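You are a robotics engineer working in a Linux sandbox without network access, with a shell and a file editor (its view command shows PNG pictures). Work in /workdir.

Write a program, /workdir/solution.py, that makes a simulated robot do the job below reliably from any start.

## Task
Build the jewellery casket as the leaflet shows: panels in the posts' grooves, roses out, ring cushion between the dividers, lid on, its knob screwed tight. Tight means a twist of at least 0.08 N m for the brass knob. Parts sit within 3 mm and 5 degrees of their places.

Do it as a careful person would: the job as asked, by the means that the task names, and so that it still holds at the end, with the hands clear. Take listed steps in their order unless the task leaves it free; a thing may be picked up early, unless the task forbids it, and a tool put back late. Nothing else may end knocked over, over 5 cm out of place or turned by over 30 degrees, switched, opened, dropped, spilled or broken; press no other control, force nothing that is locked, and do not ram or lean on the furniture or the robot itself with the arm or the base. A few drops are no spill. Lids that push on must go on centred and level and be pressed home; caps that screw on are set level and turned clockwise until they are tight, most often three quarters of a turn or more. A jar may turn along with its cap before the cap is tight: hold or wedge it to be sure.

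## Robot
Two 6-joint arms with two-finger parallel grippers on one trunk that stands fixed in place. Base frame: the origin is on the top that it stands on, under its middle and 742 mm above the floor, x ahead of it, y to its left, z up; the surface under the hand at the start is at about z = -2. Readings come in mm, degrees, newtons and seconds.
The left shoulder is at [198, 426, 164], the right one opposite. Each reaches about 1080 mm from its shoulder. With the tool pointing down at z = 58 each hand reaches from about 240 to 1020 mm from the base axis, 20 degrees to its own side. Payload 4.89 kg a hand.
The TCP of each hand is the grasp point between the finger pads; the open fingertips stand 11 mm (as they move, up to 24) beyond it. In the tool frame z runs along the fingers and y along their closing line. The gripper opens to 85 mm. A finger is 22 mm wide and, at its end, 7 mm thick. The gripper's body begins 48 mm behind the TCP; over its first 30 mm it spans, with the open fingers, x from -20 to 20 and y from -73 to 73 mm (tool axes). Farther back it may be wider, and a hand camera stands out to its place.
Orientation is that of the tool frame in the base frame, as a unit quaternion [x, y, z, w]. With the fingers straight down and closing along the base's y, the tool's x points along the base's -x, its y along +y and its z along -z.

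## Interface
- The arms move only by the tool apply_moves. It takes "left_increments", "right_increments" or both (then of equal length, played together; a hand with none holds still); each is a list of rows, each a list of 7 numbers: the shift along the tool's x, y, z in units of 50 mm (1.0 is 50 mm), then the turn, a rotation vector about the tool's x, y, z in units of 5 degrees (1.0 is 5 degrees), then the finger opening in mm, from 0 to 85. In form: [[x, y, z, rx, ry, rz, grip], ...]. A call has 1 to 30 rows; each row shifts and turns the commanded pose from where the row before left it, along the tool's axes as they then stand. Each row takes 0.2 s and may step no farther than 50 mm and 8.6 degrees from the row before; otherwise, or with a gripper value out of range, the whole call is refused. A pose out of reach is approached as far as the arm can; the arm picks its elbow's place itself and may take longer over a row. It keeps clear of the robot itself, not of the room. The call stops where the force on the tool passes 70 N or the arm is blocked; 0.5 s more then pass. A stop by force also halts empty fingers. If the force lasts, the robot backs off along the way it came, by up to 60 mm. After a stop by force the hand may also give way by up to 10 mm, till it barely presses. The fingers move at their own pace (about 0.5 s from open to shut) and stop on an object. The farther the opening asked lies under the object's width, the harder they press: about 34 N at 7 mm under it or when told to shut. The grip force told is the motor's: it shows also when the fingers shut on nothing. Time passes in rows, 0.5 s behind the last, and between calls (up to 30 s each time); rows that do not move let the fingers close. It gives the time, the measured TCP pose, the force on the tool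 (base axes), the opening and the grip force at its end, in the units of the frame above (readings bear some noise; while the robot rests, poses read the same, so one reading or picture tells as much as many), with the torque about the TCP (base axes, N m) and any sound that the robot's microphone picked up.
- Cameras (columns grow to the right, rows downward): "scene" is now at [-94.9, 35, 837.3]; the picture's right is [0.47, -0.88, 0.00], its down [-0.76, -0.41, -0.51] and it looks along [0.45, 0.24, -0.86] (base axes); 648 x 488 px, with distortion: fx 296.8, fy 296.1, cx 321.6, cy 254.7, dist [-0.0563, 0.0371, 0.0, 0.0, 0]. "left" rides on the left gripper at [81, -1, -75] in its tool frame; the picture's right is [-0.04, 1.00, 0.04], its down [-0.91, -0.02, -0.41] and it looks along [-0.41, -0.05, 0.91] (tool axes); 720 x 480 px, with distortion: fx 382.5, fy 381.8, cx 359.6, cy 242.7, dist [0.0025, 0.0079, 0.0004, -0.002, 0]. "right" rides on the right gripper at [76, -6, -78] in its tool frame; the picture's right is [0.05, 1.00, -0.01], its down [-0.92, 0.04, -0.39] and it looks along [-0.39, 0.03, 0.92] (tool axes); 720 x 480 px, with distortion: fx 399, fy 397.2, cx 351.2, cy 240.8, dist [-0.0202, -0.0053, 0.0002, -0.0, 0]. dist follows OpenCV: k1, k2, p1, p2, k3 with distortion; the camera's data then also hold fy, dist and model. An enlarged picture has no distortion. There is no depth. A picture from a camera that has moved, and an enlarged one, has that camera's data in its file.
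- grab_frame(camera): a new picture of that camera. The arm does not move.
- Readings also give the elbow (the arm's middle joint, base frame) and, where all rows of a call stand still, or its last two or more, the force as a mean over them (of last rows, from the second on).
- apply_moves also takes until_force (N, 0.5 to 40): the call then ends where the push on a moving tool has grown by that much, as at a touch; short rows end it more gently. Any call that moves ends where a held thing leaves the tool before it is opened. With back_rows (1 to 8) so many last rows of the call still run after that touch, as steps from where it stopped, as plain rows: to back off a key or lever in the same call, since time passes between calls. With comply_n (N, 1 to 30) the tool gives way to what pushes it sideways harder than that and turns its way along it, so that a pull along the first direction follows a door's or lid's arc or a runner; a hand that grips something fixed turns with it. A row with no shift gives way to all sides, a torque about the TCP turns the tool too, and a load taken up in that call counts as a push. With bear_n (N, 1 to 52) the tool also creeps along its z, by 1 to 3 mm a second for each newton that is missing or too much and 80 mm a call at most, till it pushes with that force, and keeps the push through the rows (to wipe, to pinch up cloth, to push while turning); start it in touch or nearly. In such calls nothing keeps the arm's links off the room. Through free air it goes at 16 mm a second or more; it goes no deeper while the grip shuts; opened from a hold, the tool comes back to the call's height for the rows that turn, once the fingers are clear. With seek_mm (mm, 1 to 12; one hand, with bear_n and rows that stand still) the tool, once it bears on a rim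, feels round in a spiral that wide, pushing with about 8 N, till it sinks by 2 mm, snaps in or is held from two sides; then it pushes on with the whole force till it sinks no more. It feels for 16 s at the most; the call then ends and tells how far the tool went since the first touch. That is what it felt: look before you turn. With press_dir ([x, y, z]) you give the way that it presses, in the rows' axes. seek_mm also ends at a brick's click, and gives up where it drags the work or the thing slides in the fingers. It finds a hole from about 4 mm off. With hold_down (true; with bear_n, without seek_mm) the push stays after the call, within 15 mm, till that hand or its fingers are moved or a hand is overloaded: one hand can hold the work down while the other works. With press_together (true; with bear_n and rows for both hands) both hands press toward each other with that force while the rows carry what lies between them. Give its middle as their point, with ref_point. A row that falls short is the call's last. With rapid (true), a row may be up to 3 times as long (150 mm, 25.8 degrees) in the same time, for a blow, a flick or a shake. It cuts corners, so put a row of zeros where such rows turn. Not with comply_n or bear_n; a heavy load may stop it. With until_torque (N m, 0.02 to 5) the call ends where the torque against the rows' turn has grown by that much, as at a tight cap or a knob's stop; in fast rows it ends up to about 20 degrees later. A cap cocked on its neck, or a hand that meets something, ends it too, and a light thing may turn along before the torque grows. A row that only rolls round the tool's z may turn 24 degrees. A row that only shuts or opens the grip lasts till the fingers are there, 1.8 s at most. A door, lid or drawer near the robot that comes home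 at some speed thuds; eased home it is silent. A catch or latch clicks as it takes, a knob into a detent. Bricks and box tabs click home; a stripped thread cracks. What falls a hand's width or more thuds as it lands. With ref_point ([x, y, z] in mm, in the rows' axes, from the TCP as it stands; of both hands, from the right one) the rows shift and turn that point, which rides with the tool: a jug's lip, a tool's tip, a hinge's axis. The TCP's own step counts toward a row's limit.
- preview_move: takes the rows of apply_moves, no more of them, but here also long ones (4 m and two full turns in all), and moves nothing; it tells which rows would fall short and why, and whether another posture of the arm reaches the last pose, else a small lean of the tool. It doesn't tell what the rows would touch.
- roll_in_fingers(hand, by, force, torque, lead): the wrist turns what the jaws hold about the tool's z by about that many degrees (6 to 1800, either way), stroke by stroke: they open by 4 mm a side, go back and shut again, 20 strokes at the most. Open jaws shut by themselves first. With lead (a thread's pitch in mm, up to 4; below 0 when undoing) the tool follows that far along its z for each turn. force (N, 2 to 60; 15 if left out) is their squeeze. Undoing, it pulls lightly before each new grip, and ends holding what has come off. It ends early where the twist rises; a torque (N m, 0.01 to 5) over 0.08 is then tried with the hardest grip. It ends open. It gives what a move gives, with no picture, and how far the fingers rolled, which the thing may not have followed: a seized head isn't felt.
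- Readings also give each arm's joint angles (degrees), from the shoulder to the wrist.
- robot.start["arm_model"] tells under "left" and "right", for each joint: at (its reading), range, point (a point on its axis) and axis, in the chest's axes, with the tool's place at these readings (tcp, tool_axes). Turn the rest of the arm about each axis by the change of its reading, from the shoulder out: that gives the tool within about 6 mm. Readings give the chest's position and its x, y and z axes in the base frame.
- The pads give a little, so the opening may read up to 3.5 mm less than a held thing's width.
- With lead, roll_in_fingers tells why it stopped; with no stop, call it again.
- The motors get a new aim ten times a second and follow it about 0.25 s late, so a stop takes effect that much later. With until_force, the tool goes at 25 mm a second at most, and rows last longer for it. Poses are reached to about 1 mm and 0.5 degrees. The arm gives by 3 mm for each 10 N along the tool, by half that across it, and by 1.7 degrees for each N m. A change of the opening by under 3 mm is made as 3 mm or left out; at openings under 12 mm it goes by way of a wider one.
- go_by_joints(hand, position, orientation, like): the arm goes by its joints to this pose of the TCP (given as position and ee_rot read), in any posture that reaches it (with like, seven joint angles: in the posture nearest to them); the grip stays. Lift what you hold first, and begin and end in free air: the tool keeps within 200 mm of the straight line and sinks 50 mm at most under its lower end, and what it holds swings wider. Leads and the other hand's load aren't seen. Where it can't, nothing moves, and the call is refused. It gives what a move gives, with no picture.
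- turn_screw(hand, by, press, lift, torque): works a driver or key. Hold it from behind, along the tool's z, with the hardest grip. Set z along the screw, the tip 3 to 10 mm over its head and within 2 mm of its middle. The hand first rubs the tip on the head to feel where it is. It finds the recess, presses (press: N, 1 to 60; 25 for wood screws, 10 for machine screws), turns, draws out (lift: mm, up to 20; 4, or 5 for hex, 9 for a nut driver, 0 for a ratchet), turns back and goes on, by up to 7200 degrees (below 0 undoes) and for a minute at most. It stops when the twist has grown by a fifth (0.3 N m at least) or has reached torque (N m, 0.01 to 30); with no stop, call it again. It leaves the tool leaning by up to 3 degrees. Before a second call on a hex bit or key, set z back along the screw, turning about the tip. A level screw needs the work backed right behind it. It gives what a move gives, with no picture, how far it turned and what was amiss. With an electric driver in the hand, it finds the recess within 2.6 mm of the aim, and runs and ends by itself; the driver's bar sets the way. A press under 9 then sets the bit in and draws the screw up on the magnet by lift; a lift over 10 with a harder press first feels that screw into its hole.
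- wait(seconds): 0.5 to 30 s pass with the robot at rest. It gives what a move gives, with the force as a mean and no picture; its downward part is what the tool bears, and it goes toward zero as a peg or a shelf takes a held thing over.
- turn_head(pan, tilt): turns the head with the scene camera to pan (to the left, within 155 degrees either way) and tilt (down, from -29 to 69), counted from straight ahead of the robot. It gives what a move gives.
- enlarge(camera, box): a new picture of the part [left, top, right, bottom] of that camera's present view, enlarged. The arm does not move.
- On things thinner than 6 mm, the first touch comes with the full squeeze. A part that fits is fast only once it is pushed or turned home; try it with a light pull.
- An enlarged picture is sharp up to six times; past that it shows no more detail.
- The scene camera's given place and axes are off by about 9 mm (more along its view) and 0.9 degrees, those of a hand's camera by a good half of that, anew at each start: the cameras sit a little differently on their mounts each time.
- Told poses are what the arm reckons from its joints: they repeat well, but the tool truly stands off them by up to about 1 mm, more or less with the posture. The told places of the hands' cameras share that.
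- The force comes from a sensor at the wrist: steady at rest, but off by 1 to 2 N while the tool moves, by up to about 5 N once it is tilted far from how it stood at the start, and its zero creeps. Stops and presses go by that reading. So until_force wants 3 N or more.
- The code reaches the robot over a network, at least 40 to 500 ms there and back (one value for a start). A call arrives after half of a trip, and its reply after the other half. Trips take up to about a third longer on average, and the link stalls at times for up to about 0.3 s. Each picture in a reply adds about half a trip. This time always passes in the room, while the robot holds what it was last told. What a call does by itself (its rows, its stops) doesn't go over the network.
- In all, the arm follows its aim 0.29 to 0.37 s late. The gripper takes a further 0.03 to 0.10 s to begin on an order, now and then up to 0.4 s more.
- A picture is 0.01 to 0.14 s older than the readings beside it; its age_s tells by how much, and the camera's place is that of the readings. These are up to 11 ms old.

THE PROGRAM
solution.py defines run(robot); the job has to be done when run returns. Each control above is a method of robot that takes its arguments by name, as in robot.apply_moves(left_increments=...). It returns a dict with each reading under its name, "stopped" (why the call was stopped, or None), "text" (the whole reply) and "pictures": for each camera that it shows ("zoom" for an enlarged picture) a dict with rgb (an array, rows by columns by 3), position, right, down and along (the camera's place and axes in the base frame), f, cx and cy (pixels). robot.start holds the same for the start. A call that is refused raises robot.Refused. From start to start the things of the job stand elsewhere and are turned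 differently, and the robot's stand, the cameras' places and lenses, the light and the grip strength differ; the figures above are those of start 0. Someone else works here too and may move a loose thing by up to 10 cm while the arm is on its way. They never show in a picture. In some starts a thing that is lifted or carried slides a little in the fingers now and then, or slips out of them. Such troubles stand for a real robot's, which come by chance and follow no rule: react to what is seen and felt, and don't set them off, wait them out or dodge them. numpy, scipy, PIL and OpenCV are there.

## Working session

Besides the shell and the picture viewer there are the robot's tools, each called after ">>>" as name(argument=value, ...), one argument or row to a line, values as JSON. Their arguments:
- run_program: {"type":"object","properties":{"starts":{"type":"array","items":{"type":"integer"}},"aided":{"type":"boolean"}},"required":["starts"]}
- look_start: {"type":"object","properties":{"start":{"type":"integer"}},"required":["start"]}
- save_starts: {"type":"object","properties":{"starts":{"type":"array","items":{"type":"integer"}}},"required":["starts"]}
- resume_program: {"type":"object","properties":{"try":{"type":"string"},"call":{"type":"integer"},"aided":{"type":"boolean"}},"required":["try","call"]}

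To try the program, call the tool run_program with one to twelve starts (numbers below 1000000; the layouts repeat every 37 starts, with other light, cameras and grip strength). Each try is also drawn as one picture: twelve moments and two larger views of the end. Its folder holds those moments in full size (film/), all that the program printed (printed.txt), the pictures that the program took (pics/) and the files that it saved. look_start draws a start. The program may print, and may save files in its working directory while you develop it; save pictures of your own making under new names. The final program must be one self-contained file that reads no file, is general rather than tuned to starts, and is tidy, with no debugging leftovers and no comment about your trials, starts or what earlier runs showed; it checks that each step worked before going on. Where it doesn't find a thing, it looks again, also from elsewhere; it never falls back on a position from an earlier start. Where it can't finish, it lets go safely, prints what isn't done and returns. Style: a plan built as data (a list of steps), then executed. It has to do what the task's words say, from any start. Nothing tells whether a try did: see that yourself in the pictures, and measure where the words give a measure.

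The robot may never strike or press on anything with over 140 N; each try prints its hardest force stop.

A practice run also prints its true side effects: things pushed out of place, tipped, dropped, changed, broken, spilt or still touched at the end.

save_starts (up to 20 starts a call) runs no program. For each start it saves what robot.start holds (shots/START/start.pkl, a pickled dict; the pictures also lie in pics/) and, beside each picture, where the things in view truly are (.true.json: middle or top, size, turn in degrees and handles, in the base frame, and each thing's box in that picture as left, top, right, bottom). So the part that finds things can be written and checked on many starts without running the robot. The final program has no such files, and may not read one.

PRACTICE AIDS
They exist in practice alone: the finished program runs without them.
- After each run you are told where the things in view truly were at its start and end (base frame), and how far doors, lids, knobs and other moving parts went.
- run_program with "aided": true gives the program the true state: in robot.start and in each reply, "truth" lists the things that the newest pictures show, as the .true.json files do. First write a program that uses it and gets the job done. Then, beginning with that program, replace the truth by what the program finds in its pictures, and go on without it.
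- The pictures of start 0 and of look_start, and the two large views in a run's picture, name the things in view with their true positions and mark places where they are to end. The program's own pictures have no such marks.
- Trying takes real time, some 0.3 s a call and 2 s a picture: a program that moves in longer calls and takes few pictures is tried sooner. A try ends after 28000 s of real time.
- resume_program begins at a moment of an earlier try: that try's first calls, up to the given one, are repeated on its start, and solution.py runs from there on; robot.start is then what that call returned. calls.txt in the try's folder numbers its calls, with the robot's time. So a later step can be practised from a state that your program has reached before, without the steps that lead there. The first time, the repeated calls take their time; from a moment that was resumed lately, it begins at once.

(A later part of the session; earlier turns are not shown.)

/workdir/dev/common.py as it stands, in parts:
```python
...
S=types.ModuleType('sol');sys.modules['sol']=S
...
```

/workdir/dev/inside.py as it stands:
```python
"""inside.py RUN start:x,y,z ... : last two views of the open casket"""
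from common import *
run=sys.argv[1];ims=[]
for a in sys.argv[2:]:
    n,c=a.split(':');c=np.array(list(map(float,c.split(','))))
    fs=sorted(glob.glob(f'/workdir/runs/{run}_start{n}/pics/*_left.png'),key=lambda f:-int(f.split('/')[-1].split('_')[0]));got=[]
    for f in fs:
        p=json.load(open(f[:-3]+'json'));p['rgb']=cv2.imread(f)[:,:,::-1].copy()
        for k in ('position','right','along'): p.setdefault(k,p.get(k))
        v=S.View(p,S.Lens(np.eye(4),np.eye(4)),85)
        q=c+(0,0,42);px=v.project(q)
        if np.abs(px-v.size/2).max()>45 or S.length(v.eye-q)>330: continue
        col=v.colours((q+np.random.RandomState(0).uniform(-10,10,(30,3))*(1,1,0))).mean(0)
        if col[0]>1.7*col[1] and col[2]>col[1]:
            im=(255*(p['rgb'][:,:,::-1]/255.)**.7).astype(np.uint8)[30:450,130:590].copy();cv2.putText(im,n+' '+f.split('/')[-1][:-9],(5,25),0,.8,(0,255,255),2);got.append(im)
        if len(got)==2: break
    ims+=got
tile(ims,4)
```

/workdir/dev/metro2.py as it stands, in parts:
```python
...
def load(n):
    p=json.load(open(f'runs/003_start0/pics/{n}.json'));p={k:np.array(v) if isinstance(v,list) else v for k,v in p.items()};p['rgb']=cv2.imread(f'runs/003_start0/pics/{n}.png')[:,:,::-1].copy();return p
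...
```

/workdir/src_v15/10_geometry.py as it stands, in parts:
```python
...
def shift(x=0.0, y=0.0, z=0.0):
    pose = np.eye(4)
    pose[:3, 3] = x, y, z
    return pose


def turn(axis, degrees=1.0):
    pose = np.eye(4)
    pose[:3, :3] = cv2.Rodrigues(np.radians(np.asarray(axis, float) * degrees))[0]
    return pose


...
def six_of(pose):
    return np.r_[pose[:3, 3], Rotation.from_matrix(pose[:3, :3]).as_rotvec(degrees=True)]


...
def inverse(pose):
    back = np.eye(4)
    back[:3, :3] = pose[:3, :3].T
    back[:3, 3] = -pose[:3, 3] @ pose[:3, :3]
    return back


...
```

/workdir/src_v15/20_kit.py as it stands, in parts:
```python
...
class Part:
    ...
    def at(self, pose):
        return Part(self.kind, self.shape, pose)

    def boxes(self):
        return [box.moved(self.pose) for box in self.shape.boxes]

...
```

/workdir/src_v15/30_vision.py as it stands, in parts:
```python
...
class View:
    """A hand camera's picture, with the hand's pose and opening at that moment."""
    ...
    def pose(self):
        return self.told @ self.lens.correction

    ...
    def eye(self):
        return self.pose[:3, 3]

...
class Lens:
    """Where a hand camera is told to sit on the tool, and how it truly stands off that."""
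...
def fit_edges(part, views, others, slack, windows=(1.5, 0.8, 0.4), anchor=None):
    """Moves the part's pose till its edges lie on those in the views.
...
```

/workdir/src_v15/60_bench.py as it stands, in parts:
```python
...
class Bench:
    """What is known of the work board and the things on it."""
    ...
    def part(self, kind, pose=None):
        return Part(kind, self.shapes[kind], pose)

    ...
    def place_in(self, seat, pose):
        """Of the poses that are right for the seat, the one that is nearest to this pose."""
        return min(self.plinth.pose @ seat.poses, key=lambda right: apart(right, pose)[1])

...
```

>>> run_program(
  starts=[281,282,283,284,285,286,287,288,289,290,291,292],
)

```text
start 281: the program ran to its end; ended at 1491 s after 786 calls; force stops 0; side effects: none; picture: runs/056_start281/film.png
truly, at the start (base frame, mm): corner post middle [436.0, 413.0, 32.0], turned -174.0 degrees; corner post middle [364.0, 371.0, 33.0], turned 42.0 degrees; corner post middle [305.0, 354.0, 32.0], turned 96.0 degrees; corner post middle [261.0, 286.0, 32.0], turned -101.0 degrees; long rose panel middle [626.0, 382.0, 26.0], turned 43.0 degrees; long rose panel middle [674.0, 333.0, 26.0], turned 50.0 degrees; short rose panel middle [571.0, 453.0, 26.0], turned 8.0 degrees; short rose panel middle [534.0, 481.0, 26.0], turned -137.0 degrees; divider middle [504.0, 514.0, 19.0], turned -175.0 degrees; divider middle [596.0, 415.0, 19.0], turned -137.0 degrees; ring cushion middle [219.0, 225.0, 17.0], turned -50.0 degrees; casket lid middle [301.0, 49.0, 21.0], turned -46.0 degrees; brass knob middle [165.0, 117.0, 15.0], turned -8.0 degrees; casket leaflet middle [579.0, 48.0, 126.0], turned -136.0 degrees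; blue work board middle [415.0, 279.0, 4.0], turned -137.0 degrees; casket plinth middle [442.0, 250.0, 14.0], turned -137.0 degrees
truly, at the end (base frame, mm): corner post middle [420.0, 160.0, 38.0], turned 43.0 degrees; corner post middle [350.0, 236.0, 38.0], turned -47.0 degrees; short rose panel middle [385.0, 198.0, 44.0], turned -48.0 degrees; casket lid middle [443.0, 251.0, 74.0], turned 40.0 degrees; brass knob middle [443.0, 251.0, 89.0], turned 52.0 degrees; casket plinth middle [443.0, 251.0, 14.0], turned -137.0 degrees; blue work board middle [416.0, 279.0, 4.0], turned -137.0 degrees; casket leaflet middle [579.0, 48.0, 126.0], turned -136.0 degrees
The casket is built.

start 282: the program ran to its end; ended at 1321 s after 787 calls; force stops 0; side effects: none; picture: runs/056_start282/film.png
truly, at the start (base frame, mm): corner post middle [358.0, 444.0, 33.0], turned -33.0 degrees; corner post middle [326.0, 406.0, 33.0], turned -130.0 degrees; corner post middle [294.0, 368.0, 33.0], turned 54.0 degrees; corner post middle [214.0, 320.0, 32.0], turned -36.0 degrees; long rose panel middle [580.0, 422.0, 26.0], turned 42.0 degrees; long rose panel middle [613.0, 418.0, 26.0], turned 50.0 degrees; short rose panel middle [538.0, 497.0, 26.0], turned 47.0 degrees; short rose panel middle [478.0, 532.0, 26.0], turned 79.0 degrees; divider middle [424.0, 570.0, 18.0], turned 61.0 degrees; divider middle [512.0, 504.0, 18.0], turned -130.0 degrees; ring cushion middle [188.0, 242.0, 17.0], turned -171.0 degrees; casket lid middle [292.0, 127.0, 22.0], turned 48.0 degrees; blue work board middle [386.0, 322.0, 4.0], turned -130.0 degrees; casket plinth middle [416.0, 297.0, 14.0], turned -130.0 degrees; casket leaflet middle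 [597.0, 143.0, 126.0], turned -134.0 degrees; yellow shorts middle [173.0, -139.0, 27.0], its own corners (two of the hem, then the upper outer ends) [[133.0, -173.0, -5.0], [226.0, -246.0, -5.0], [307.0, -172.0, -3.0], [210.0, -55.0, -3.0]], the middle of its top edge [244.0, -177.0, -5.0], 18% lying open
truly, at the end (base frame, mm): corner post middle [405.0, 205.0, 38.0], turned 50.0 degrees; corner post middle [327.0, 271.0, 38.0], turned -40.0 degrees; short rose panel middle [366.0, 238.0, 43.0], turned -41.0 degrees; casket lid middle [415.0, 297.0, 72.0], turned 48.0 degrees; brass knob middle [415.0, 297.0, 87.0], turned -161.0 degrees; casket plinth middle [416.0, 297.0, 14.0], turned -130.0 degrees; blue work board middle [386.0, 322.0, 4.0], turned -130.0 degrees; casket leaflet middle [597.0, 143.0, 126.0], turned -134.0 degrees
The casket is built.

start 283: the program ran to its end; ended at 1931 s after 1133 calls; force stops 0; side effects: none; picture: runs/056_start283/film.png
truly, at the start (base frame, mm): corner post middle [449.0, 469.0, 30.0], turned -41.0 degrees; corner post middle [349.0, 409.0, 31.0], turned -135.0 degrees; corner post middle [293.0, 388.0, 30.0], turned -136.0 degrees; corner post middle [274.0, 296.0, 30.0], turned 99.0 degrees; long rose panel middle [608.0, 452.0, 24.0], turned 48.0 degrees; long rose panel middle [641.0, 400.0, 24.0], turned 45.0 degrees; short rose panel middle [567.0, 492.0, 24.0], turned 42.0 degrees; short rose panel middle [460.0, 562.0, 24.0], turned -128.0 degrees; divider middle [577.0, 463.0, 17.0], turned -135.0 degrees; divider middle [528.0, 519.0, 17.0], turned -134.0 degrees; ring cushion middle [225.0, 222.0, 15.0], turned -171.0 degrees; casket lid middle [295.0, 112.0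, 21.0], turned 45.0 degrees; brass knob middle [169.0, 155.0, 13.0], turned 170.0 degrees; casket leaflet middle [574.0, 85.0, 124.0], turned -135.0 degrees; casket plinth middle [432.0, 292.0, 12.0], turned -135.0 degrees; yellow shorts middle [156.0, -124.0, 24.0], its own corners (two of the hem, then the upper outer ends) [[113.0, -155.0, -7.0], [200.0, -234.0, -7.0], [286.0, -167.0, -5.0], [199.0, -42.0, -6.0]], the middle of its top edge [223.0, -167.0, -7.0], 18% lying open
truly, at the end (base frame, mm): corner post middle [451.0, 383.0, 36.0], turned -135.0 degrees; corner post middle [413.0, 200.0, 37.0], turned 45.0 degrees; corner post middle [340.0, 273.0, 37.0], turned -44.0 degrees; long rose panel middle [395.0, 328.0, 42.0], turned -135.0 degrees; short rose panel middle [376.0, 237.0, 42.0], turned -45.0 degrees; casket lid middle [432.0, 289.0, 72.0], turned 46.0 degrees; brass knob middle [432.0, 289.0, 86.0], turned -35.0 degrees; casket plinth middle [432.0, 292.0, 12.0], turned -135.0 degrees; blue work board middle [404.0, 319.0, 2.0], turned -135.0 degrees; casket leaflet middle [574.0, 85.0, 124.0], turned -135.0 degrees
slide the short panels into the grooves, roses out: the short panel jams on its way down
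stand up what lies: the fingers did not close on the short panel
The casket is built.

start 284: the program ran to its end; ended at 1802 s after 1055 calls; force stops 0; side effects: none; picture: runs/056_start284/film.png
truly, at the start (base frame, mm): corner post middle [463.0, 416.0, 28.0], turned 21.0 degrees; corner post middle [371.0, 372.0, 29.0], turned -138.0 degrees; corner post middle [334.0, 339.0, 29.0], turned 129.0 degrees; corner post middle [290.0, 276.0, 28.0], turned 159.0 degrees; long rose panel middle [627.0, 378.0, 22.0], turned 42.0 degrees; long rose panel middle [656.0, 345.0, 22.0], turned -138.0 degrees; short rose panel middle [568.0, 443.0, 22.0], turned 41.0 degrees; short rose panel middle [524.0, 490.0, 22.0], turned 52.0 degrees; divider middle [553.0, 468.0, 15.0], turned 42.0 degrees; divider middle [598.0, 411.0, 15.0], turned 9.0 degrees; ring cushion middle [221.0, 222.0, 13.0], turned 39.0 degrees; casket lid middle [304.0, 91.0, 19.0], turned -60.0 degrees; brass knob middle [176.0, 144.0, 11.0], turned -154.0 degrees; casket leaflet middle [621.0, 103.0, 123.0], turned -139.0 degrees; casket plinth middle [445.0, 252.0, 10.0], turned -138.0 degrees; blue work board middle [419.0, 281.0, 1.0], turned -138.0 degrees
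truly, at the end (base frame, mm): corner post middle [354.0, 238.0, 34.0], turned -48.0 degrees; corner post middle [420.0, 163.0, 34.0], turned 41.0 degrees; short rose panel middle [387.0, 201.0, 39.0], turned -49.0 degrees; casket lid middle [445.0, 251.0, 68.0], turned 42.0 degrees; brass knob middle [445.0, 251.0, 83.0], turned -82.0 degrees; casket plinth middle [444.0, 251.0, 10.0], turned -138.0 degrees; blue work board middle [419.0, 281.0, 1.0], turned -138.0 degrees; casket leaflet middle [621.0, 103.0, 123.0], turned -139.0 degrees
stand the posts in the plinth: the arm stopped: stopped in row 24 (left hand): the held thing left the tool; the commanded pose is now the measured one
put the lid on: the arm stopped: stopped in row 7 (left hand): the held thing left the tool; the commanded pose is now the measured one
The casket is built.

start 285: the program ran to its end; ended at 1752 s after 1011 calls; force stops 0; side effects: none; picture: runs/056_start285/film.png
truly, at the start (base frame, mm): corner post middle [457.0, 408.0, 35.0], turned 47.0 degrees; corner post middle [403.0, 351.0, 35.0], turned -162.0 degrees; corner post middle [355.0, 337.0, 32.0], turned -40.0 degrees; corner post middle [310.0, 298.0, 36.0], turned 34.0 degrees; long rose panel middle [642.0, 360.0, 30.0], turned 42.0 degrees; long rose panel middle [659.0, 346.0, 30.0], turned 43.0 degrees; short rose panel middle [570.0, 439.0, 30.0], turned 43.0 degrees; short rose panel middle [530.0, 489.0, 30.0], turned 48.0 degrees; divider middle [581.0, 415.0, 22.0], turned 47.0 degrees; divider middle [497.0, 506.0, 22.0], turned 45.0 degrees; ring cushion middle [238.0, 220.0, 21.0], turned 93.0 degrees; casket lid middle [324.0, 72.0, 26.0], turned 44.0 degrees; brass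 knob middle [190.0, 143.0, 19.0], turned -8.0 degrees; casket leaflet middle [606.0, 71.0, 131.0], turned -140.0 degrees; casket plinth middle [455.0, 250.0, 18.0], turned -137.0 degrees; blue work board middle [430.0, 277.0, 8.0], turned -137.0 degrees
truly, at the end (base frame, mm): corner post middle [368.0, 235.0, 41.0], turned -46.0 degrees; corner post middle [434.0, 163.0, 41.0], turned 43.0 degrees; short rose panel middle [401.0, 200.0, 46.0], turned -48.0 degrees; casket lid middle [455.0, 250.0, 75.0], turned 42.0 degrees; brass knob middle [455.0, 250.0, 89.0], turned 59.0 degrees; casket plinth middle [455.0, 250.0, 18.0], turned -137.0 degrees; blue work board middle [430.0, 277.0, 8.0], turned -137.0 degrees; casket leaflet middle [606.0, 71.0, 131.0], turned -140.0 degrees
start the knob on its stud: the fingers did not close on the knob
The casket is built.

start 286: the program ran to its end; ended at 1226 s after 788 calls; force stops 0; side effects: none; picture: runs/056_start286/film.png
truly, at the start (base frame, mm): corner post middle [379.0, 418.0, 32.0], turned 140.0 degrees; corner post middle [344.0, 383.0, 32.0], turned 45.0 degrees; corner post middle [309.0, 348.0, 32.0], turned 133.0 degrees; corner post middle [233.0, 309.0, 31.0], turned -83.0 degrees; long rose panel middle [597.0, 405.0, 25.0], turned 45.0 degrees; long rose panel middle [623.0, 392.0, 25.0], turned 38.0 degrees; short rose panel middle [453.0, 522.0, 25.0], turned -167.0 degrees; short rose panel middle [575.0, 416.0, 25.0], turned 38.0 degrees; divider middle [541.0, 448.0, 18.0], turned -141.0 degrees; divider middle [504.0, 497.0, 18.0], turned 45.0 degrees; ring cushion middle [180.0, 223.0, 16.0], turned -148.0 degrees; casket lid middle [278.0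, 115.0, 22.0], turned 44.0 degrees; brass knob middle [140.0, 150.0, 14.0], turned -26.0 degrees; casket leaflet middle [617.0, 122.0, 126.0], turned -133.0 degrees; casket plinth middle [424.0, 269.0, 13.0], turned -135.0 degrees; blue work board middle [397.0, 295.0, 4.0], turned -135.0 degrees
truly, at the end (base frame, mm): corner post middle [407.0, 180.0, 37.0], turned 45.0 degrees; corner post middle [337.0, 251.0, 37.0], turned -44.0 degrees; short rose panel middle [371.0, 216.0, 42.0], turned -46.0 degrees; casket lid middle [425.0, 270.0, 71.0], turned 44.0 degrees; brass knob middle [425.0, 270.0, 86.0], turned -134.0 degrees; casket plinth middle [425.0, 269.0, 13.0], turned -135.0 degrees; blue work board middle [397.0, 296.0, 4.0], turned -135.0 degrees; casket leaflet middle [617.0, 122.0, 126.0], turned -133.0 degrees
The casket is built.

start 287: the program ran to its end; ended at 1344 s after 877 calls; force stops 0; side effects: none; picture: runs/056_start287/film.png
truly, at the start (base frame, mm): corner post middle [359.0, 407.0, 30.0], turned -17.0 degrees; corner post middle [363.0, 346.0, 9.0], turned -97.0 degrees; corner post middle [296.0, 325.0, 30.0], turned -133.0 degrees; corner post middle [251.0, 270.0, 31.0], turned -32.0 degrees; long rose panel middle [573.0, 372.0, 24.0], turned 48.0 degrees; long rose panel middle [602.0, 343.0, 24.0], turned 51.0 degrees; short rose panel middle [495.0, 435.0, 24.0], turned 49.0 degrees; short rose panel middle [406.0, 499.0, 24.0], turned -123.0 degrees; divider middle [463.0, 463.0, 17.0], turned -167.0 degrees; divider middle [527.0, 407.0, 17.0], turned 14.0 degrees; ring cushion middle [203.0, 159.0, 15.0], turned -179.0 degrees; casket lid middle [281.0, 58.0, 21.0], turned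 49.0 degrees; brass knob middle [109.0, 116.0, 13.0], turned 158.0 degrees; casket leaflet middle [572.0, 70.0, 125.0], turned -129.0 degrees; casket plinth middle [399.0, 236.0, 12.0], turned -131.0 degrees; blue work board middle [371.0, 261.0, 3.0], turned -131.0 degrees
truly, at the end (base frame, mm): corner post middle [314.0, 213.0, 35.0], turned -41.0 degrees; corner post middle [386.0, 149.0, 35.0], turned 50.0 degrees; short rose panel middle [350.0, 181.0, 41.0], turned -42.0 degrees; casket lid middle [399.0, 236.0, 69.0], turned 47.0 degrees; brass knob middle [399.0, 236.0, 83.0], turned -75.0 degrees; casket plinth middle [399.0, 236.0, 12.0], turned -131.0 degrees; blue work board middle [371.0, 261.0, 3.0], turned -131.0 degrees; casket leaflet middle [572.0, 70.0, 125.0], turned -129.0 degrees
The casket is built.

start 288: the program ran to its end; ended at 1576 s after 1380 calls; force stops 0; side effects: none; picture: runs/056_start288/film.png
truly, at the start (base frame, mm): corner post middle [363.0, 461.0, 31.0], turned 60.0 degrees; corner post middle [309.0, 390.0, 32.0], turned 50.0 degrees; corner post middle [277.0, 352.0, 32.0], turned -130.0 degrees; corner post middle [246.0, 314.0, 32.0], turned -130.0 degrees; long rose panel middle [545.0, 443.0, 25.0], turned 47.0 degrees; long rose panel middle [583.0, 393.0, 25.0], turned 51.0 degrees; short rose panel middle [417.0, 560.0, 25.0], turned -135.0 degrees; short rose panel middle [511.0, 469.0, 25.0], turned 56.0 degrees; divider middle [492.0, 490.0, 17.0], turned -130.0 degrees; divider middle [459.0, 518.0, 17.0], turned -157.0 degrees; ring cushion middle [192.0, 179.0, 15.0], turned -39.0 degrees; casket lid middle [272.0, 115.0, 21.0], turned 49.0 degrees; brass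 knob middle [139.0, 124.0, 14.0], turned -7.0 degrees; casket leaflet middle [513.0, 33.0, 125.0], turned -130.0 degrees; casket plinth middle [399.0, 283.0, 13.0], turned -130.0 degrees; blue work board middle [370.0, 307.0, 3.0], turned -130.0 degrees
truly, at the end (base frame, mm): corner post middle [389.0, 193.0, 36.0], turned 50.0 degrees; corner post middle [312.0, 256.0, 36.0], turned -39.0 degrees; short rose panel middle [350.0, 224.0, 42.0], turned -40.0 degrees; casket lid middle [399.0, 283.0, 71.0], turned 49.0 degrees; brass knob middle [399.0, 283.0, 85.0], turned -100.0 degrees; casket plinth middle [399.0, 283.0, 13.0], turned -130.0 degrees; blue work board middle [370.0, 307.0, 3.0], turned -130.0 degrees; casket leaflet middle [513.0, 33.0, 125.0], turned -130.0 degrees
slide the long panels into the grooves, roses out: the arm stopped: stopped in row 6 (left hand): the held thing left the tool; the commanded pose is now the measured one
stand up what lies: the fingers did not close on the long panel
The casket is built.

start 289: the program ran to its end; ended at 1464 s after 872 calls; force stops 0; side effects: none; picture: runs/056_start289/film.png
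truly, at the start (base frame, mm): corner post middle [439.0, 461.0, 31.0], turned 57.0 degrees; corner post middle [350.0, 412.0, 32.0], turned 130.0 degrees; corner post middle [316.0, 373.0, 32.0], turned -131.0 degrees; corner post middle [283.0, 334.0, 32.0], turned -50.0 degrees; long rose panel middle [596.0, 457.0, 25.0], turned 53.0 degrees; long rose panel middle [635.0, 436.0, 25.0], turned 44.0 degrees; short rose panel middle [528.0, 512.0, 25.0], turned 13.0 degrees; short rose panel middle [482.0, 542.0, 25.0], turned -157.0 degrees; divider middle [463.0, 578.0, 17.0], turned 49.0 degrees; divider middle [576.0, 481.0, 17.0], turned 49.0 degrees; ring cushion middle [237.0, 228.0, 15.0], turned 126.0 degrees; casket lid middle [315.0, 109.0, 21.0], turned 49.0 degrees; brass knob middle [200.0, 146.0, 13.0], turned -137.0 degrees; casket leaflet middle [606.0, 134.0, 124.0], turned -133.0 degrees; casket plinth middle [441.0, 299.0, 12.0], turned -131.0 degrees; earring box middle [585.0, 951.0, 0.0], turned -134.0 degrees
truly, at the end (base frame, mm): corner post middle [429.0, 206.0, 37.0], turned 49.0 degrees; corner post middle [351.0, 274.0, 37.0], turned -40.0 degrees; corner post middle [455.0, 392.0, 37.0], turned -130.0 degrees; short rose panel middle [390.0, 239.0, 42.0], turned -42.0 degrees; casket lid middle [443.0, 300.0, 72.0], turned 48.0 degrees; brass knob middle [443.0, 300.0, 87.0], turned -20.0 degrees; casket plinth middle [441.0, 299.0, 12.0], turned -131.0 degrees; blue work board middle [411.0, 325.0, 2.0], turned -131.0 degrees; casket leaflet middle [606.0, 134.0, 124.0], turned -133.0 degrees
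lay the ring cushion between the dividers: the fingers did not close on the cushion
The casket is built.

start 290: the program ran to its end; ended at 1799 s after 915 calls; force stops 0; side effects: none; picture: runs/056_start290/film.png
truly, at the start (base frame, mm): corner post middle [376.0, 470.0, 30.0], turned 43.0 degrees; corner post middle [329.0, 405.0, 31.0], turned -51.0 degrees; corner post middle [295.0, 367.0, 31.0], turned 147.0 degrees; corner post middle [261.0, 330.0, 31.0], turned 57.0 degrees; long rose panel middle [597.0, 422.0, 24.0], turned 47.0 degrees; long rose panel middle [623.0, 410.0, 24.0], turned 48.0 degrees; short rose panel middle [522.0, 500.0, 24.0], turned 47.0 degrees; short rose panel middle [556.0, 470.0, 24.0], turned -164.0 degrees; divider middle [455.0, 561.0, 16.0], turned 48.0 degrees; divider middle [479.0, 526.0, 16.0], turned 60.0 degrees; ring cushion middle [208.0, 208.0, 14.0], turned 30.0 degrees; casket lid middle [294.0, 100.0, 20.0], turned 50.0 degrees; brass knob middle [137.0, 160.0, 12.0], turned 177.0 degrees; casket leaflet middle [573.0, 92.0, 123.0], turned -132.0 degrees; casket plinth middle [418.0, 292.0, 11.0], turned -132.0 degrees; yellow shorts middle [163.0, -137.0, 24.0], its own corners (two of the hem, then the upper outer ends) [[121.0, -170.0, -8.0], [212.0, -245.0, -8.0], [295.0, -173.0, -6.0], [202.0, -54.0, -6.0]], the middle of its top edge [232.0, -177.0, -8.0], 18% lying open
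truly, at the end (base frame, mm): corner post middle [328.0, 268.0, 36.0], turned -40.0 degrees; corner post middle [403.0, 199.0, 36.0], turned 50.0 degrees; short rose panel middle [365.0, 233.0, 41.0], turned -43.0 degrees; casket lid middle [418.0, 292.0, 71.0], turned 47.0 degrees; brass knob middle [418.0, 292.0, 86.0], turned 123.0 degrees; casket plinth middle [418.0, 292.0, 11.0], turned -132.0 degrees; blue work board middle [389.0, 318.0, 1.0], turned -132.0 degrees; casket leaflet middle [573.0, 92.0, 123.0], turned -132.0 degrees
stand the dividers in the lining: the divider was wedged and has to be gripped anew
The casket is built.

start 291: the program ran to its end; ended at 1334 s after 936 calls; force stops 0; side effects: none; picture: runs/056_start291/film.png
truly, at the start (base frame, mm): corner post middle [340.0, 442.0, 33.0], turned 48.0 degrees; corner post middle [306.0, 404.0, 33.0], turned 147.0 degrees; corner post middle [272.0, 367.0, 33.0], turned -123.0 degrees; corner post middle [197.0, 288.0, 32.0], turned -163.0 degrees; long rose panel middle [564.0, 438.0, 26.0], turned 48.0 degrees; long rose panel middle [598.0, 408.0, 26.0], turned 48.0 degrees; short rose panel middle [498.0, 498.0, 26.0], turned -101.0 degrees; short rose panel middle [544.0, 456.0, 26.0], turned 41.0 degrees; divider middle [411.0, 569.0, 19.0], turned 46.0 degrees; divider middle [463.0, 512.0, 19.0], turned 80.0 degrees; ring cushion middle [190.0, 214.0, 17.0], turned -142.0 degrees; casket lid middle [282.0, 90.0, 23.0], turned -138.0 degrees; brass knob middle [133.0, 141.0, 15.0], turned 0.0 degrees; casket leaflet middle [566.0, 130.0, 126.0], turned -134.0 degrees; casket plinth middle [393.0, 291.0, 14.0], turned -132.0 degrees; blue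 work board middle [365.0, 317.0, 4.0], turned -132.0 degrees
truly, at the end (base frame, mm): corner post middle [379.0, 198.0, 39.0], turned 48.0 degrees; corner post middle [303.0, 268.0, 38.0], turned -42.0 degrees; short rose panel middle [340.0, 234.0, 44.0], turned -43.0 degrees; casket lid middle [394.0, 290.0, 74.0], turned -135.0 degrees; brass knob middle [394.0, 290.0, 89.0], turned 149.0 degrees; casket plinth middle [394.0, 291.0, 14.0], turned -132.0 degrees; blue work board middle [365.0, 317.0, 4.0], turned -132.0 degrees; casket leaflet middle [566.0, 130.0, 126.0], turned -134.0 degrees
The casket is built.

start 292: the program ran to its end; ended at 1949 s after 1030 calls; force stops 0; side effects: none; picture: runs/056_start292/film.png
truly, at the start (base frame, mm): corner post middle [457.0, 540.0, 31.0], turned -67.0 degrees; corner post middle [380.0, 441.0, 32.0], turned 46.0 degrees; corner post middle [345.0, 404.0, 32.0], turned -134.0 degrees; corner post middle [310.0, 368.0, 32.0], turned 50.0 degrees; long rose panel middle [640.0, 466.0, 25.0], turned 46.0 degrees; long rose panel middle [655.0, 443.0, 25.0], turned 39.0 degrees; short rose panel middle [576.0, 528.0, 25.0], turned 46.0 degrees; short rose panel middle [608.0, 497.0, 25.0], turned 75.0 degrees; divider middle [511.0, 590.0, 17.0], turned 46.0 degrees; divider middle [540.0, 553.0, 17.0], turned 81.0 degrees; ring cushion middle [252.0, 260.0, 15.0], turned 68.0 degrees; casket lid middle [326.0, 150.0, 21.0], turned 47.0 degrees; brass knob middle [197.0, 179.0, 14.0], turned 42.0 degrees; casket leaflet middle [620.0, 152.0, 125.0], turned -134.0 degrees; yellow shorts middle [194.0, -95.0, 25.0], its own corners (two of the hem, then the upper outer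 ends) [[151.0, -126.0, -7.0], [239.0, -204.0, -7.0], [325.0, -136.0, -5.0], [236.0, -13.0, -5.0]], the middle of its top edge [262.0, -137.0, -7.0], 18% lying open; casket plinth middle [464.0, 324.0, 13.0], turned -134.0 degrees
truly, at the end (base frame, mm): corner post middle [374.0, 304.0, 37.0], turned -43.0 degrees; corner post middle [446.0, 234.0, 37.0], turned 47.0 degrees; short rose panel middle [410.0, 269.0, 43.0], turned -45.0 degrees; casket lid middle [464.0, 325.0, 72.0], turned 45.0 degrees; brass knob middle [464.0, 325.0, 87.0], turned -72.0 degrees; casket plinth middle [464.0, 325.0, 13.0], turned -134.0 degrees; blue work board middle [436.0, 351.0, 3.0], turned -134.0 degrees; casket leaflet middle [620.0, 152.0, 125.0], turned -134.0 degrees
start the knob on its stud: the fingers did not close on the knob
The casket is built.
```

```bash
cd /workdir && python dev/inside.py 056 281:443,251,14 282:416,297,14 283:432,292,12 284:444,251,10 285:455,250,18 286:425,269,13 && cp view/a.png view/b.png && python dev/inside.py 056 287:399,236,12 288:399,283,13 289:441,299,12 290:418,292,11 291:394,291,14 292:464,325,13
```

```text
(no output)
```

View /workdir/view/b.png

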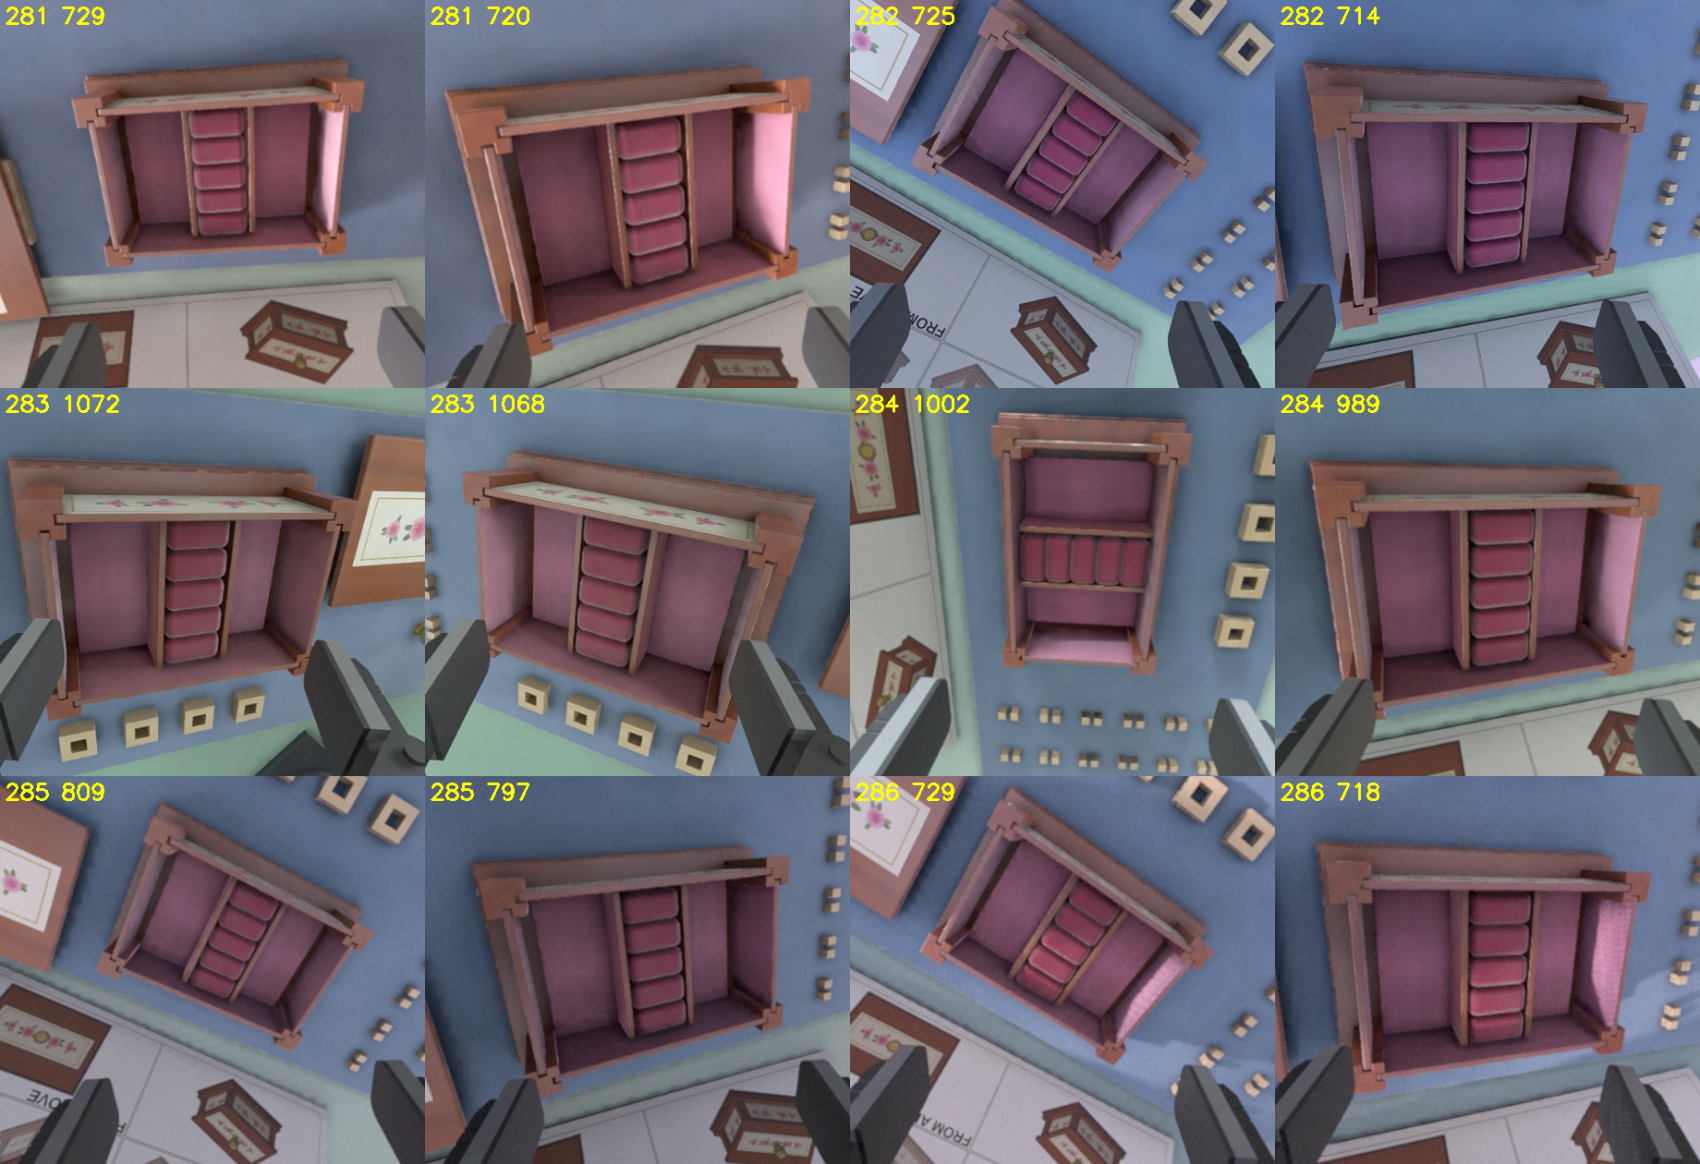

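View /workdir/view/a.png

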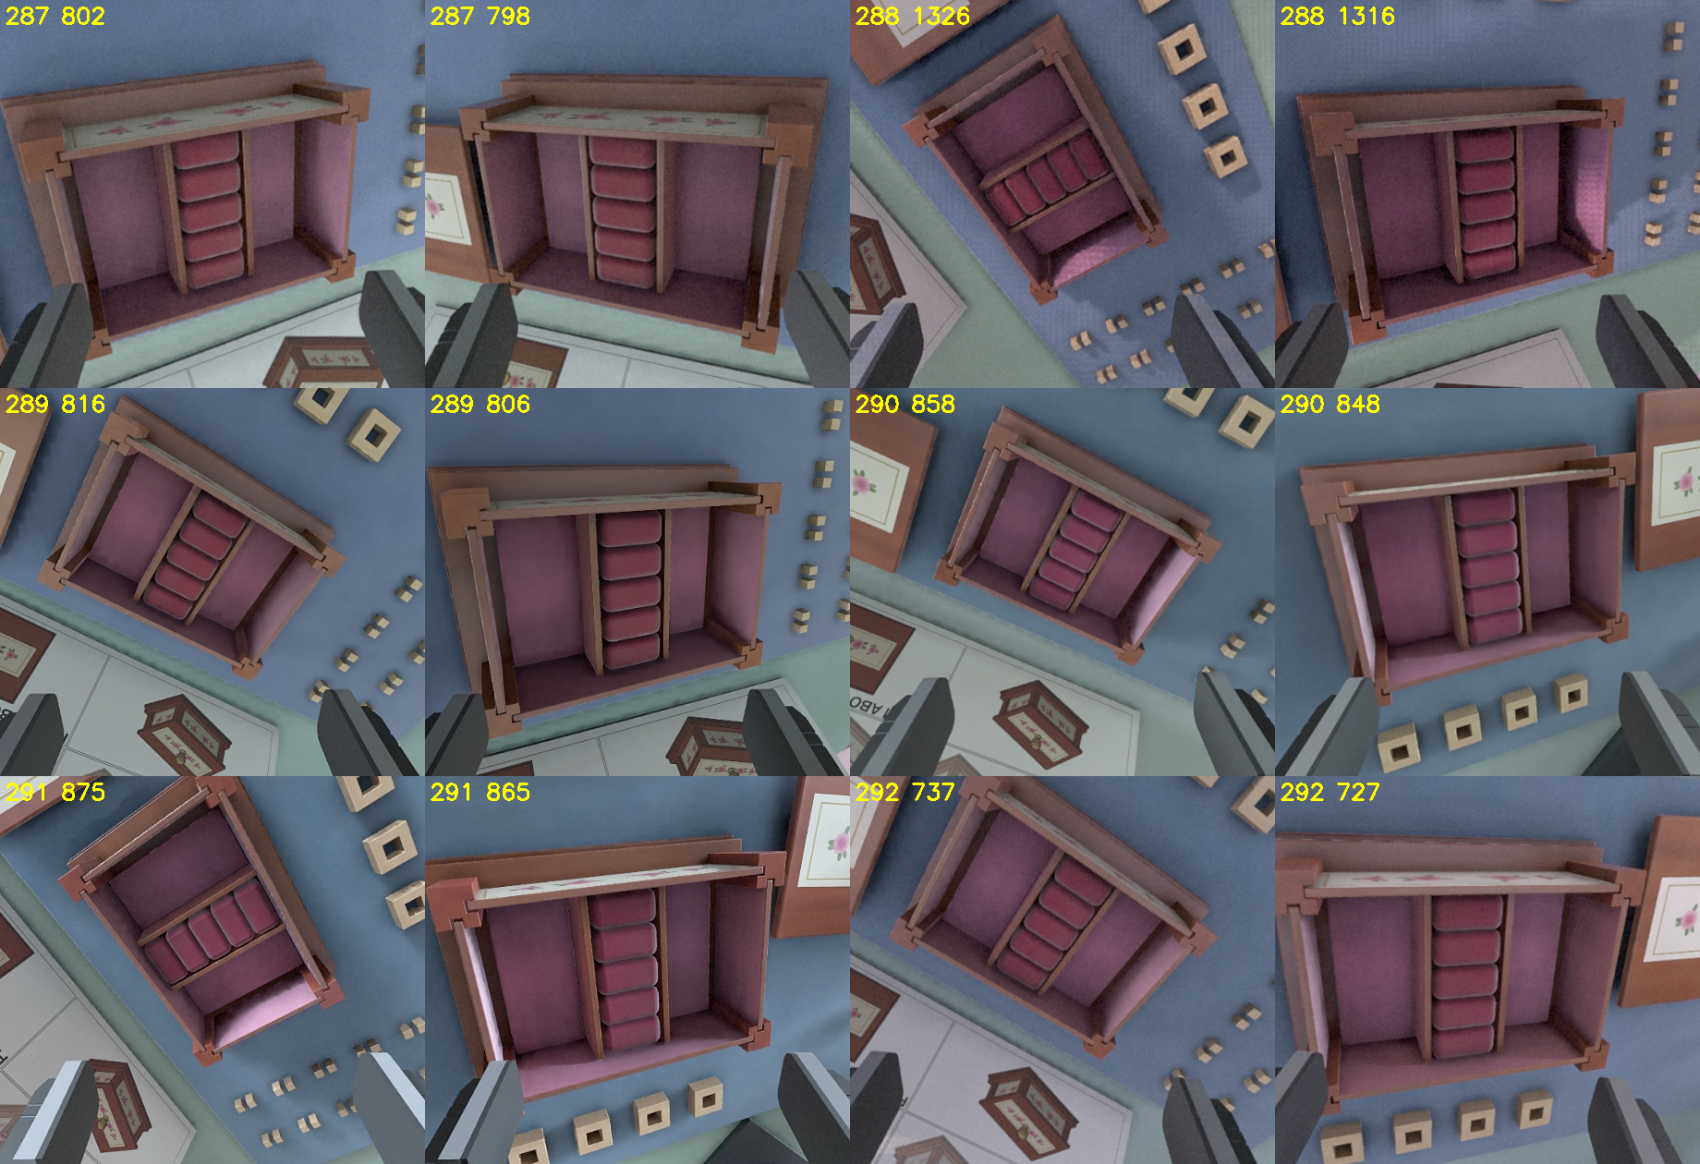

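```bash
cd /workdir && cat > dev/lidoff.py <<'E'
"""lidoff.py RUN start:x,y,z,yaw,lidz : lid against plinth in the last two wide pictures"""
from common import *
S.log=lambda *a:None
run=sys.argv[1]
for a in sys.argv[2:]:
    n,c=a.split(':');x,y,z,yaw,lz=map(float,c.split(','))
    fs=sorted(glob.glob(f'/workdir/runs/{run}_start{n}/pics/*_left.png'),key=lambda f:-int(f.split('/')[-1].split('_')[0]))[:2]
    out=[]
    for f in fs:
        p=json.load(open(f[:-3]+'json'));p['rgb']=cv2.imread(f)[:,:,::-1].copy()
        v=S.View(p,S.Lens(np.eye(4),np.eye(4)),85);v.fingers=lambda:[]
        sc=(lz-z)/60.0
        B=S.Bench(S.shift(x,y,z-12.3*sc)@S.turn(S.Z,yaw),sc)
        seat=[s for s in B.seats if s.kind=='lid'][0];home=B.place_in(seat,B.plinth.pose)
        lid=B.part('lid',home)
        fl=max(S.fit_edges(lid.at(S.shift(dx,dy)@home@S.turn(S.Z,-1.5)),[v],(),(8,8,8,3,3,4),(4.,2.,1.,.5,.3)) for dx in(-4,0,4) for dy in(-4,0,4))
        lid.pose=fl.pose;pl=fl.pose@S.inverse(home)@B.plinth.pose
        def walls(P):
            return [b for s in B.seats if s.kind not in('lid','knob') for b in B.part(s.kind,P@s.poses[0]).boxes()]
        fp=max(S.fit_edges(B.plinth.at(pl@S.shift(dx,dy)@S.turn(S.Z,t)),[v],lid.boxes()+walls(pl),(4,4,.02,.02,.02,3),(2.,1.,.5,.3)) for t in(0,2) for dx in(-2,0,2) for dy in(-2,0,2))
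        d=S.six_of(S.inverse(fp.pose)@pl);out.append('%.2f %.2f off %.1f %.1f yaw %.1f'%(fl.score,fp.score,d[0],d[1],d[5]))
    print(n,' | '.join(out))
E
sed -n '/^class View/,/^def /p' src/30_vision.py | head -80; timeout 300 python dev/lidoff.py 056 283:432,292,12,45,72 289:441,299,12,49,72 282:416,297,14,50,72
for s in 285 292 289; do echo $s; ls runs/056_start$s/pics | grep zoom.png | sort -n | tail -32 | tr '\n' ' '; echo; done
```

```text
class View:
    """A hand camera's picture, with the hand's pose and opening at that moment."""

    def __init__(self, picture, lens, opening):
        self.lens, self.opening = lens, opening
        self.rgb = np.asarray(picture["rgb"])
        self.size = np.array(self.rgb.shape[1::-1])
        self.told = frame(picture["position"], picture["along"], picture["right"])
        self.focal = np.array([picture["f"], picture.get("fy") or picture["f"]], float)
        self.centre = np.array([picture["cx"], picture["cy"]], float)
        self.dist = np.array(picture.get("dist", np.zeros(5)), float)
        self.matrix = np.array([[self.focal[0], 0, self.centre[0]],
                                [0, self.focal[1], self.centre[1]], [0, 0, 1]])

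    @property
    def pose(self):
        return self.told @ self.lens.correction

    @property
    def eye(self):
        return self.pose[:3, 3]

    @property
    def tool(self):
        return self.told @ inverse(self.lens.mount)

    def fingers(self):
        return [box.moved(self.tool) for box in finger_boxes(self.opening)]

    def project(self, points, pose=None):
        local = carry(inverse(self.pose if pose is None else pose), points)
        depth = np.maximum(local[..., 2], 1.0)
        x, y = np.clip(local[..., 0] / depth, -9, 9), np.clip(local[..., 1] / depth, -9, 9)
        k1, k2, p1, p2, k3 = self.dist
        r2 = np.minimum(x * x + y * y, 2.2)
        gain = 1 + r2 * (k1 + r2 * (k2 + r2 * k3))
        bent = [x * gain + 2 * p1 * x * y + p2 * (r2 + 2 * x * x),
                y * gain + 2 * p2 * x * y + p1 * (r2 + 2 * y * y)]
        return np.stack(bent, -1) * self.focal + self.centre

    def on_level(self, pixels, z):
        """Where the rays through these pixels meet the level plane at z."""
        pixels = np.asarray(pixels, float).reshape(-1, 1, 2)
        flat = cv2.undistortPoints(pixels, self.matrix, self.dist)[:, 0]
        rays = np.c_[flat, np.ones(len(flat))] @ self.pose[:3, :3].T
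        return self.eye + rays * (z - self.eye[2]) / rays[:, 2:]

    def frames(self, points, border=4):
        pixels = self.project(points)
        return ((pixels > border) & (pixels < self.size - 1 - border)).all(-1)

    def shows(self, points, boxes=()):
        """Which points are in the picture and hidden neither by the fingers nor by the boxes."""
        seen, eye = self.frames(points), self.eye
        for box in [finger.grown(np.array([1.0, 0.3, 1.0])) for finger in self.fingers()] + list(boxes):
            if seen.any():
                seen[seen] = ~box.hides(eye, points[seen])
        return seen

    def colours(self, points):
        """The picture's colours at an array of points."""
        pixels = self.project(points).astype(np.float32)
        rows = pixels.reshape(len(pixels), -1, 2)
        found = cv2.remap(self.rgb, rows, None, cv2.INTER_LINEAR, borderMode=cv2.BORDER_REPLICATE)
        return found.reshape(*pixels.shape[:-1], 3).astype(np.float32)

    def covered(self, boxes):
        """The mask of the pixels that these boxes cover."""
        mask = np.zeros(self.rgb.shape[:2], np.uint8)
        for box in boxes:
            cv2.fillConvexPoly(mask, cv2.convexHull(np.round(self.project(box.corners())).astype(np.int32)), 1)
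        return mask > 0

    @cached_property
    def tones(self):
        """The picture's tones, counted from those of the blue work board."""
        tones = tones_of(cv2.GaussianBlur(self.rgb.astype(np.float32), (0, 0), 0.8))
        some = tones[::4, ::4].reshape(-1, 3)
        bluest = np.argsort(some[:, 1] - some[:, 2])[len(some) // 40:len(some) // 14]
        return tones - np.median(some[bluest], 0)
283 0.92 0.83 off -2.1 -2.0 yaw -1.7 | 0.97 0.00 off 2.0 2.0 yaw 0.0
289 0.95 0.00 off 2.0 2.0 yaw 0.0 | 0.96 0.00 off 2.0 2.0 yaw 0.0
282 0.64 0.00 off 2.0 2.0 yaw 0.0 | 0.70 0.00 off 2.0 2.0 yaw 0.0
285
673_zoom.png 684_zoom.png 688_zoom.png 695_zoom.png 699_zoom.png 703_zoom.png 707_zoom.png 726_zoom.png 736_zoom.png 740_zoom.png 753_zoom.png 758_zoom.png 768_zoom.png 786_zoom.png 790_zoom.png 794_zoom.png 798_zoom.png 816_zoom.png 820_zoom.png 843_zoom.png 847_zoom.png 866_zoom.png 870_zoom.png 932_zoom.png 937_zoom.png 1009_zoom.png 1013_zoom.png 1025_zoom.png 1036_zoom.png 1040_zoom.png 1068_zoom.png 1072_zoom.png 
292
615_zoom.png 623_zoom.png 627_zoom.png 631_zoom.png 635_zoom.png 656_zoom.png 666_zoom.png 670_zoom.png 683_zoom.png 688_zoom.png 697_zoom.png 716_zoom.png 720_zoom.png 724_zoom.png 728_zoom.png 744_zoom.png 748_zoom.png 767_zoom.png 771_zoom.png 790_zoom.png 794_zoom.png 880_zoom.png 884_zoom.png 951_zoom.png 955_zoom.png 1032_zoom.png 1036_zoom.png 1049_zoom.png 1060_zoom.png 1064_zoom.png 1092_zoom.png 1096_zoom.png 
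289
587_zoom.png 591_zoom.png 607_zoom.png 618_zoom.png 622_zoom.png 629_zoom.png 633_zoom.png 637_zoom.png 641_zoom.png 658_zoom.png 670_zoom.png 674_zoom.png 689_zoom.png 693_zoom.png 761_zoom.png 765_zoom.png 776_zoom.png 794_zoom.png 798_zoom.png 803_zoom.png 807_zoom.png 823_zoom.png 827_zoom.png 845_zoom.png 850_zoom.png 867_zoom.png 871_zoom.png 884_zoom.png 896_zoom.png 900_zoom.png 928_zoom.png 932_zoom.png 
```

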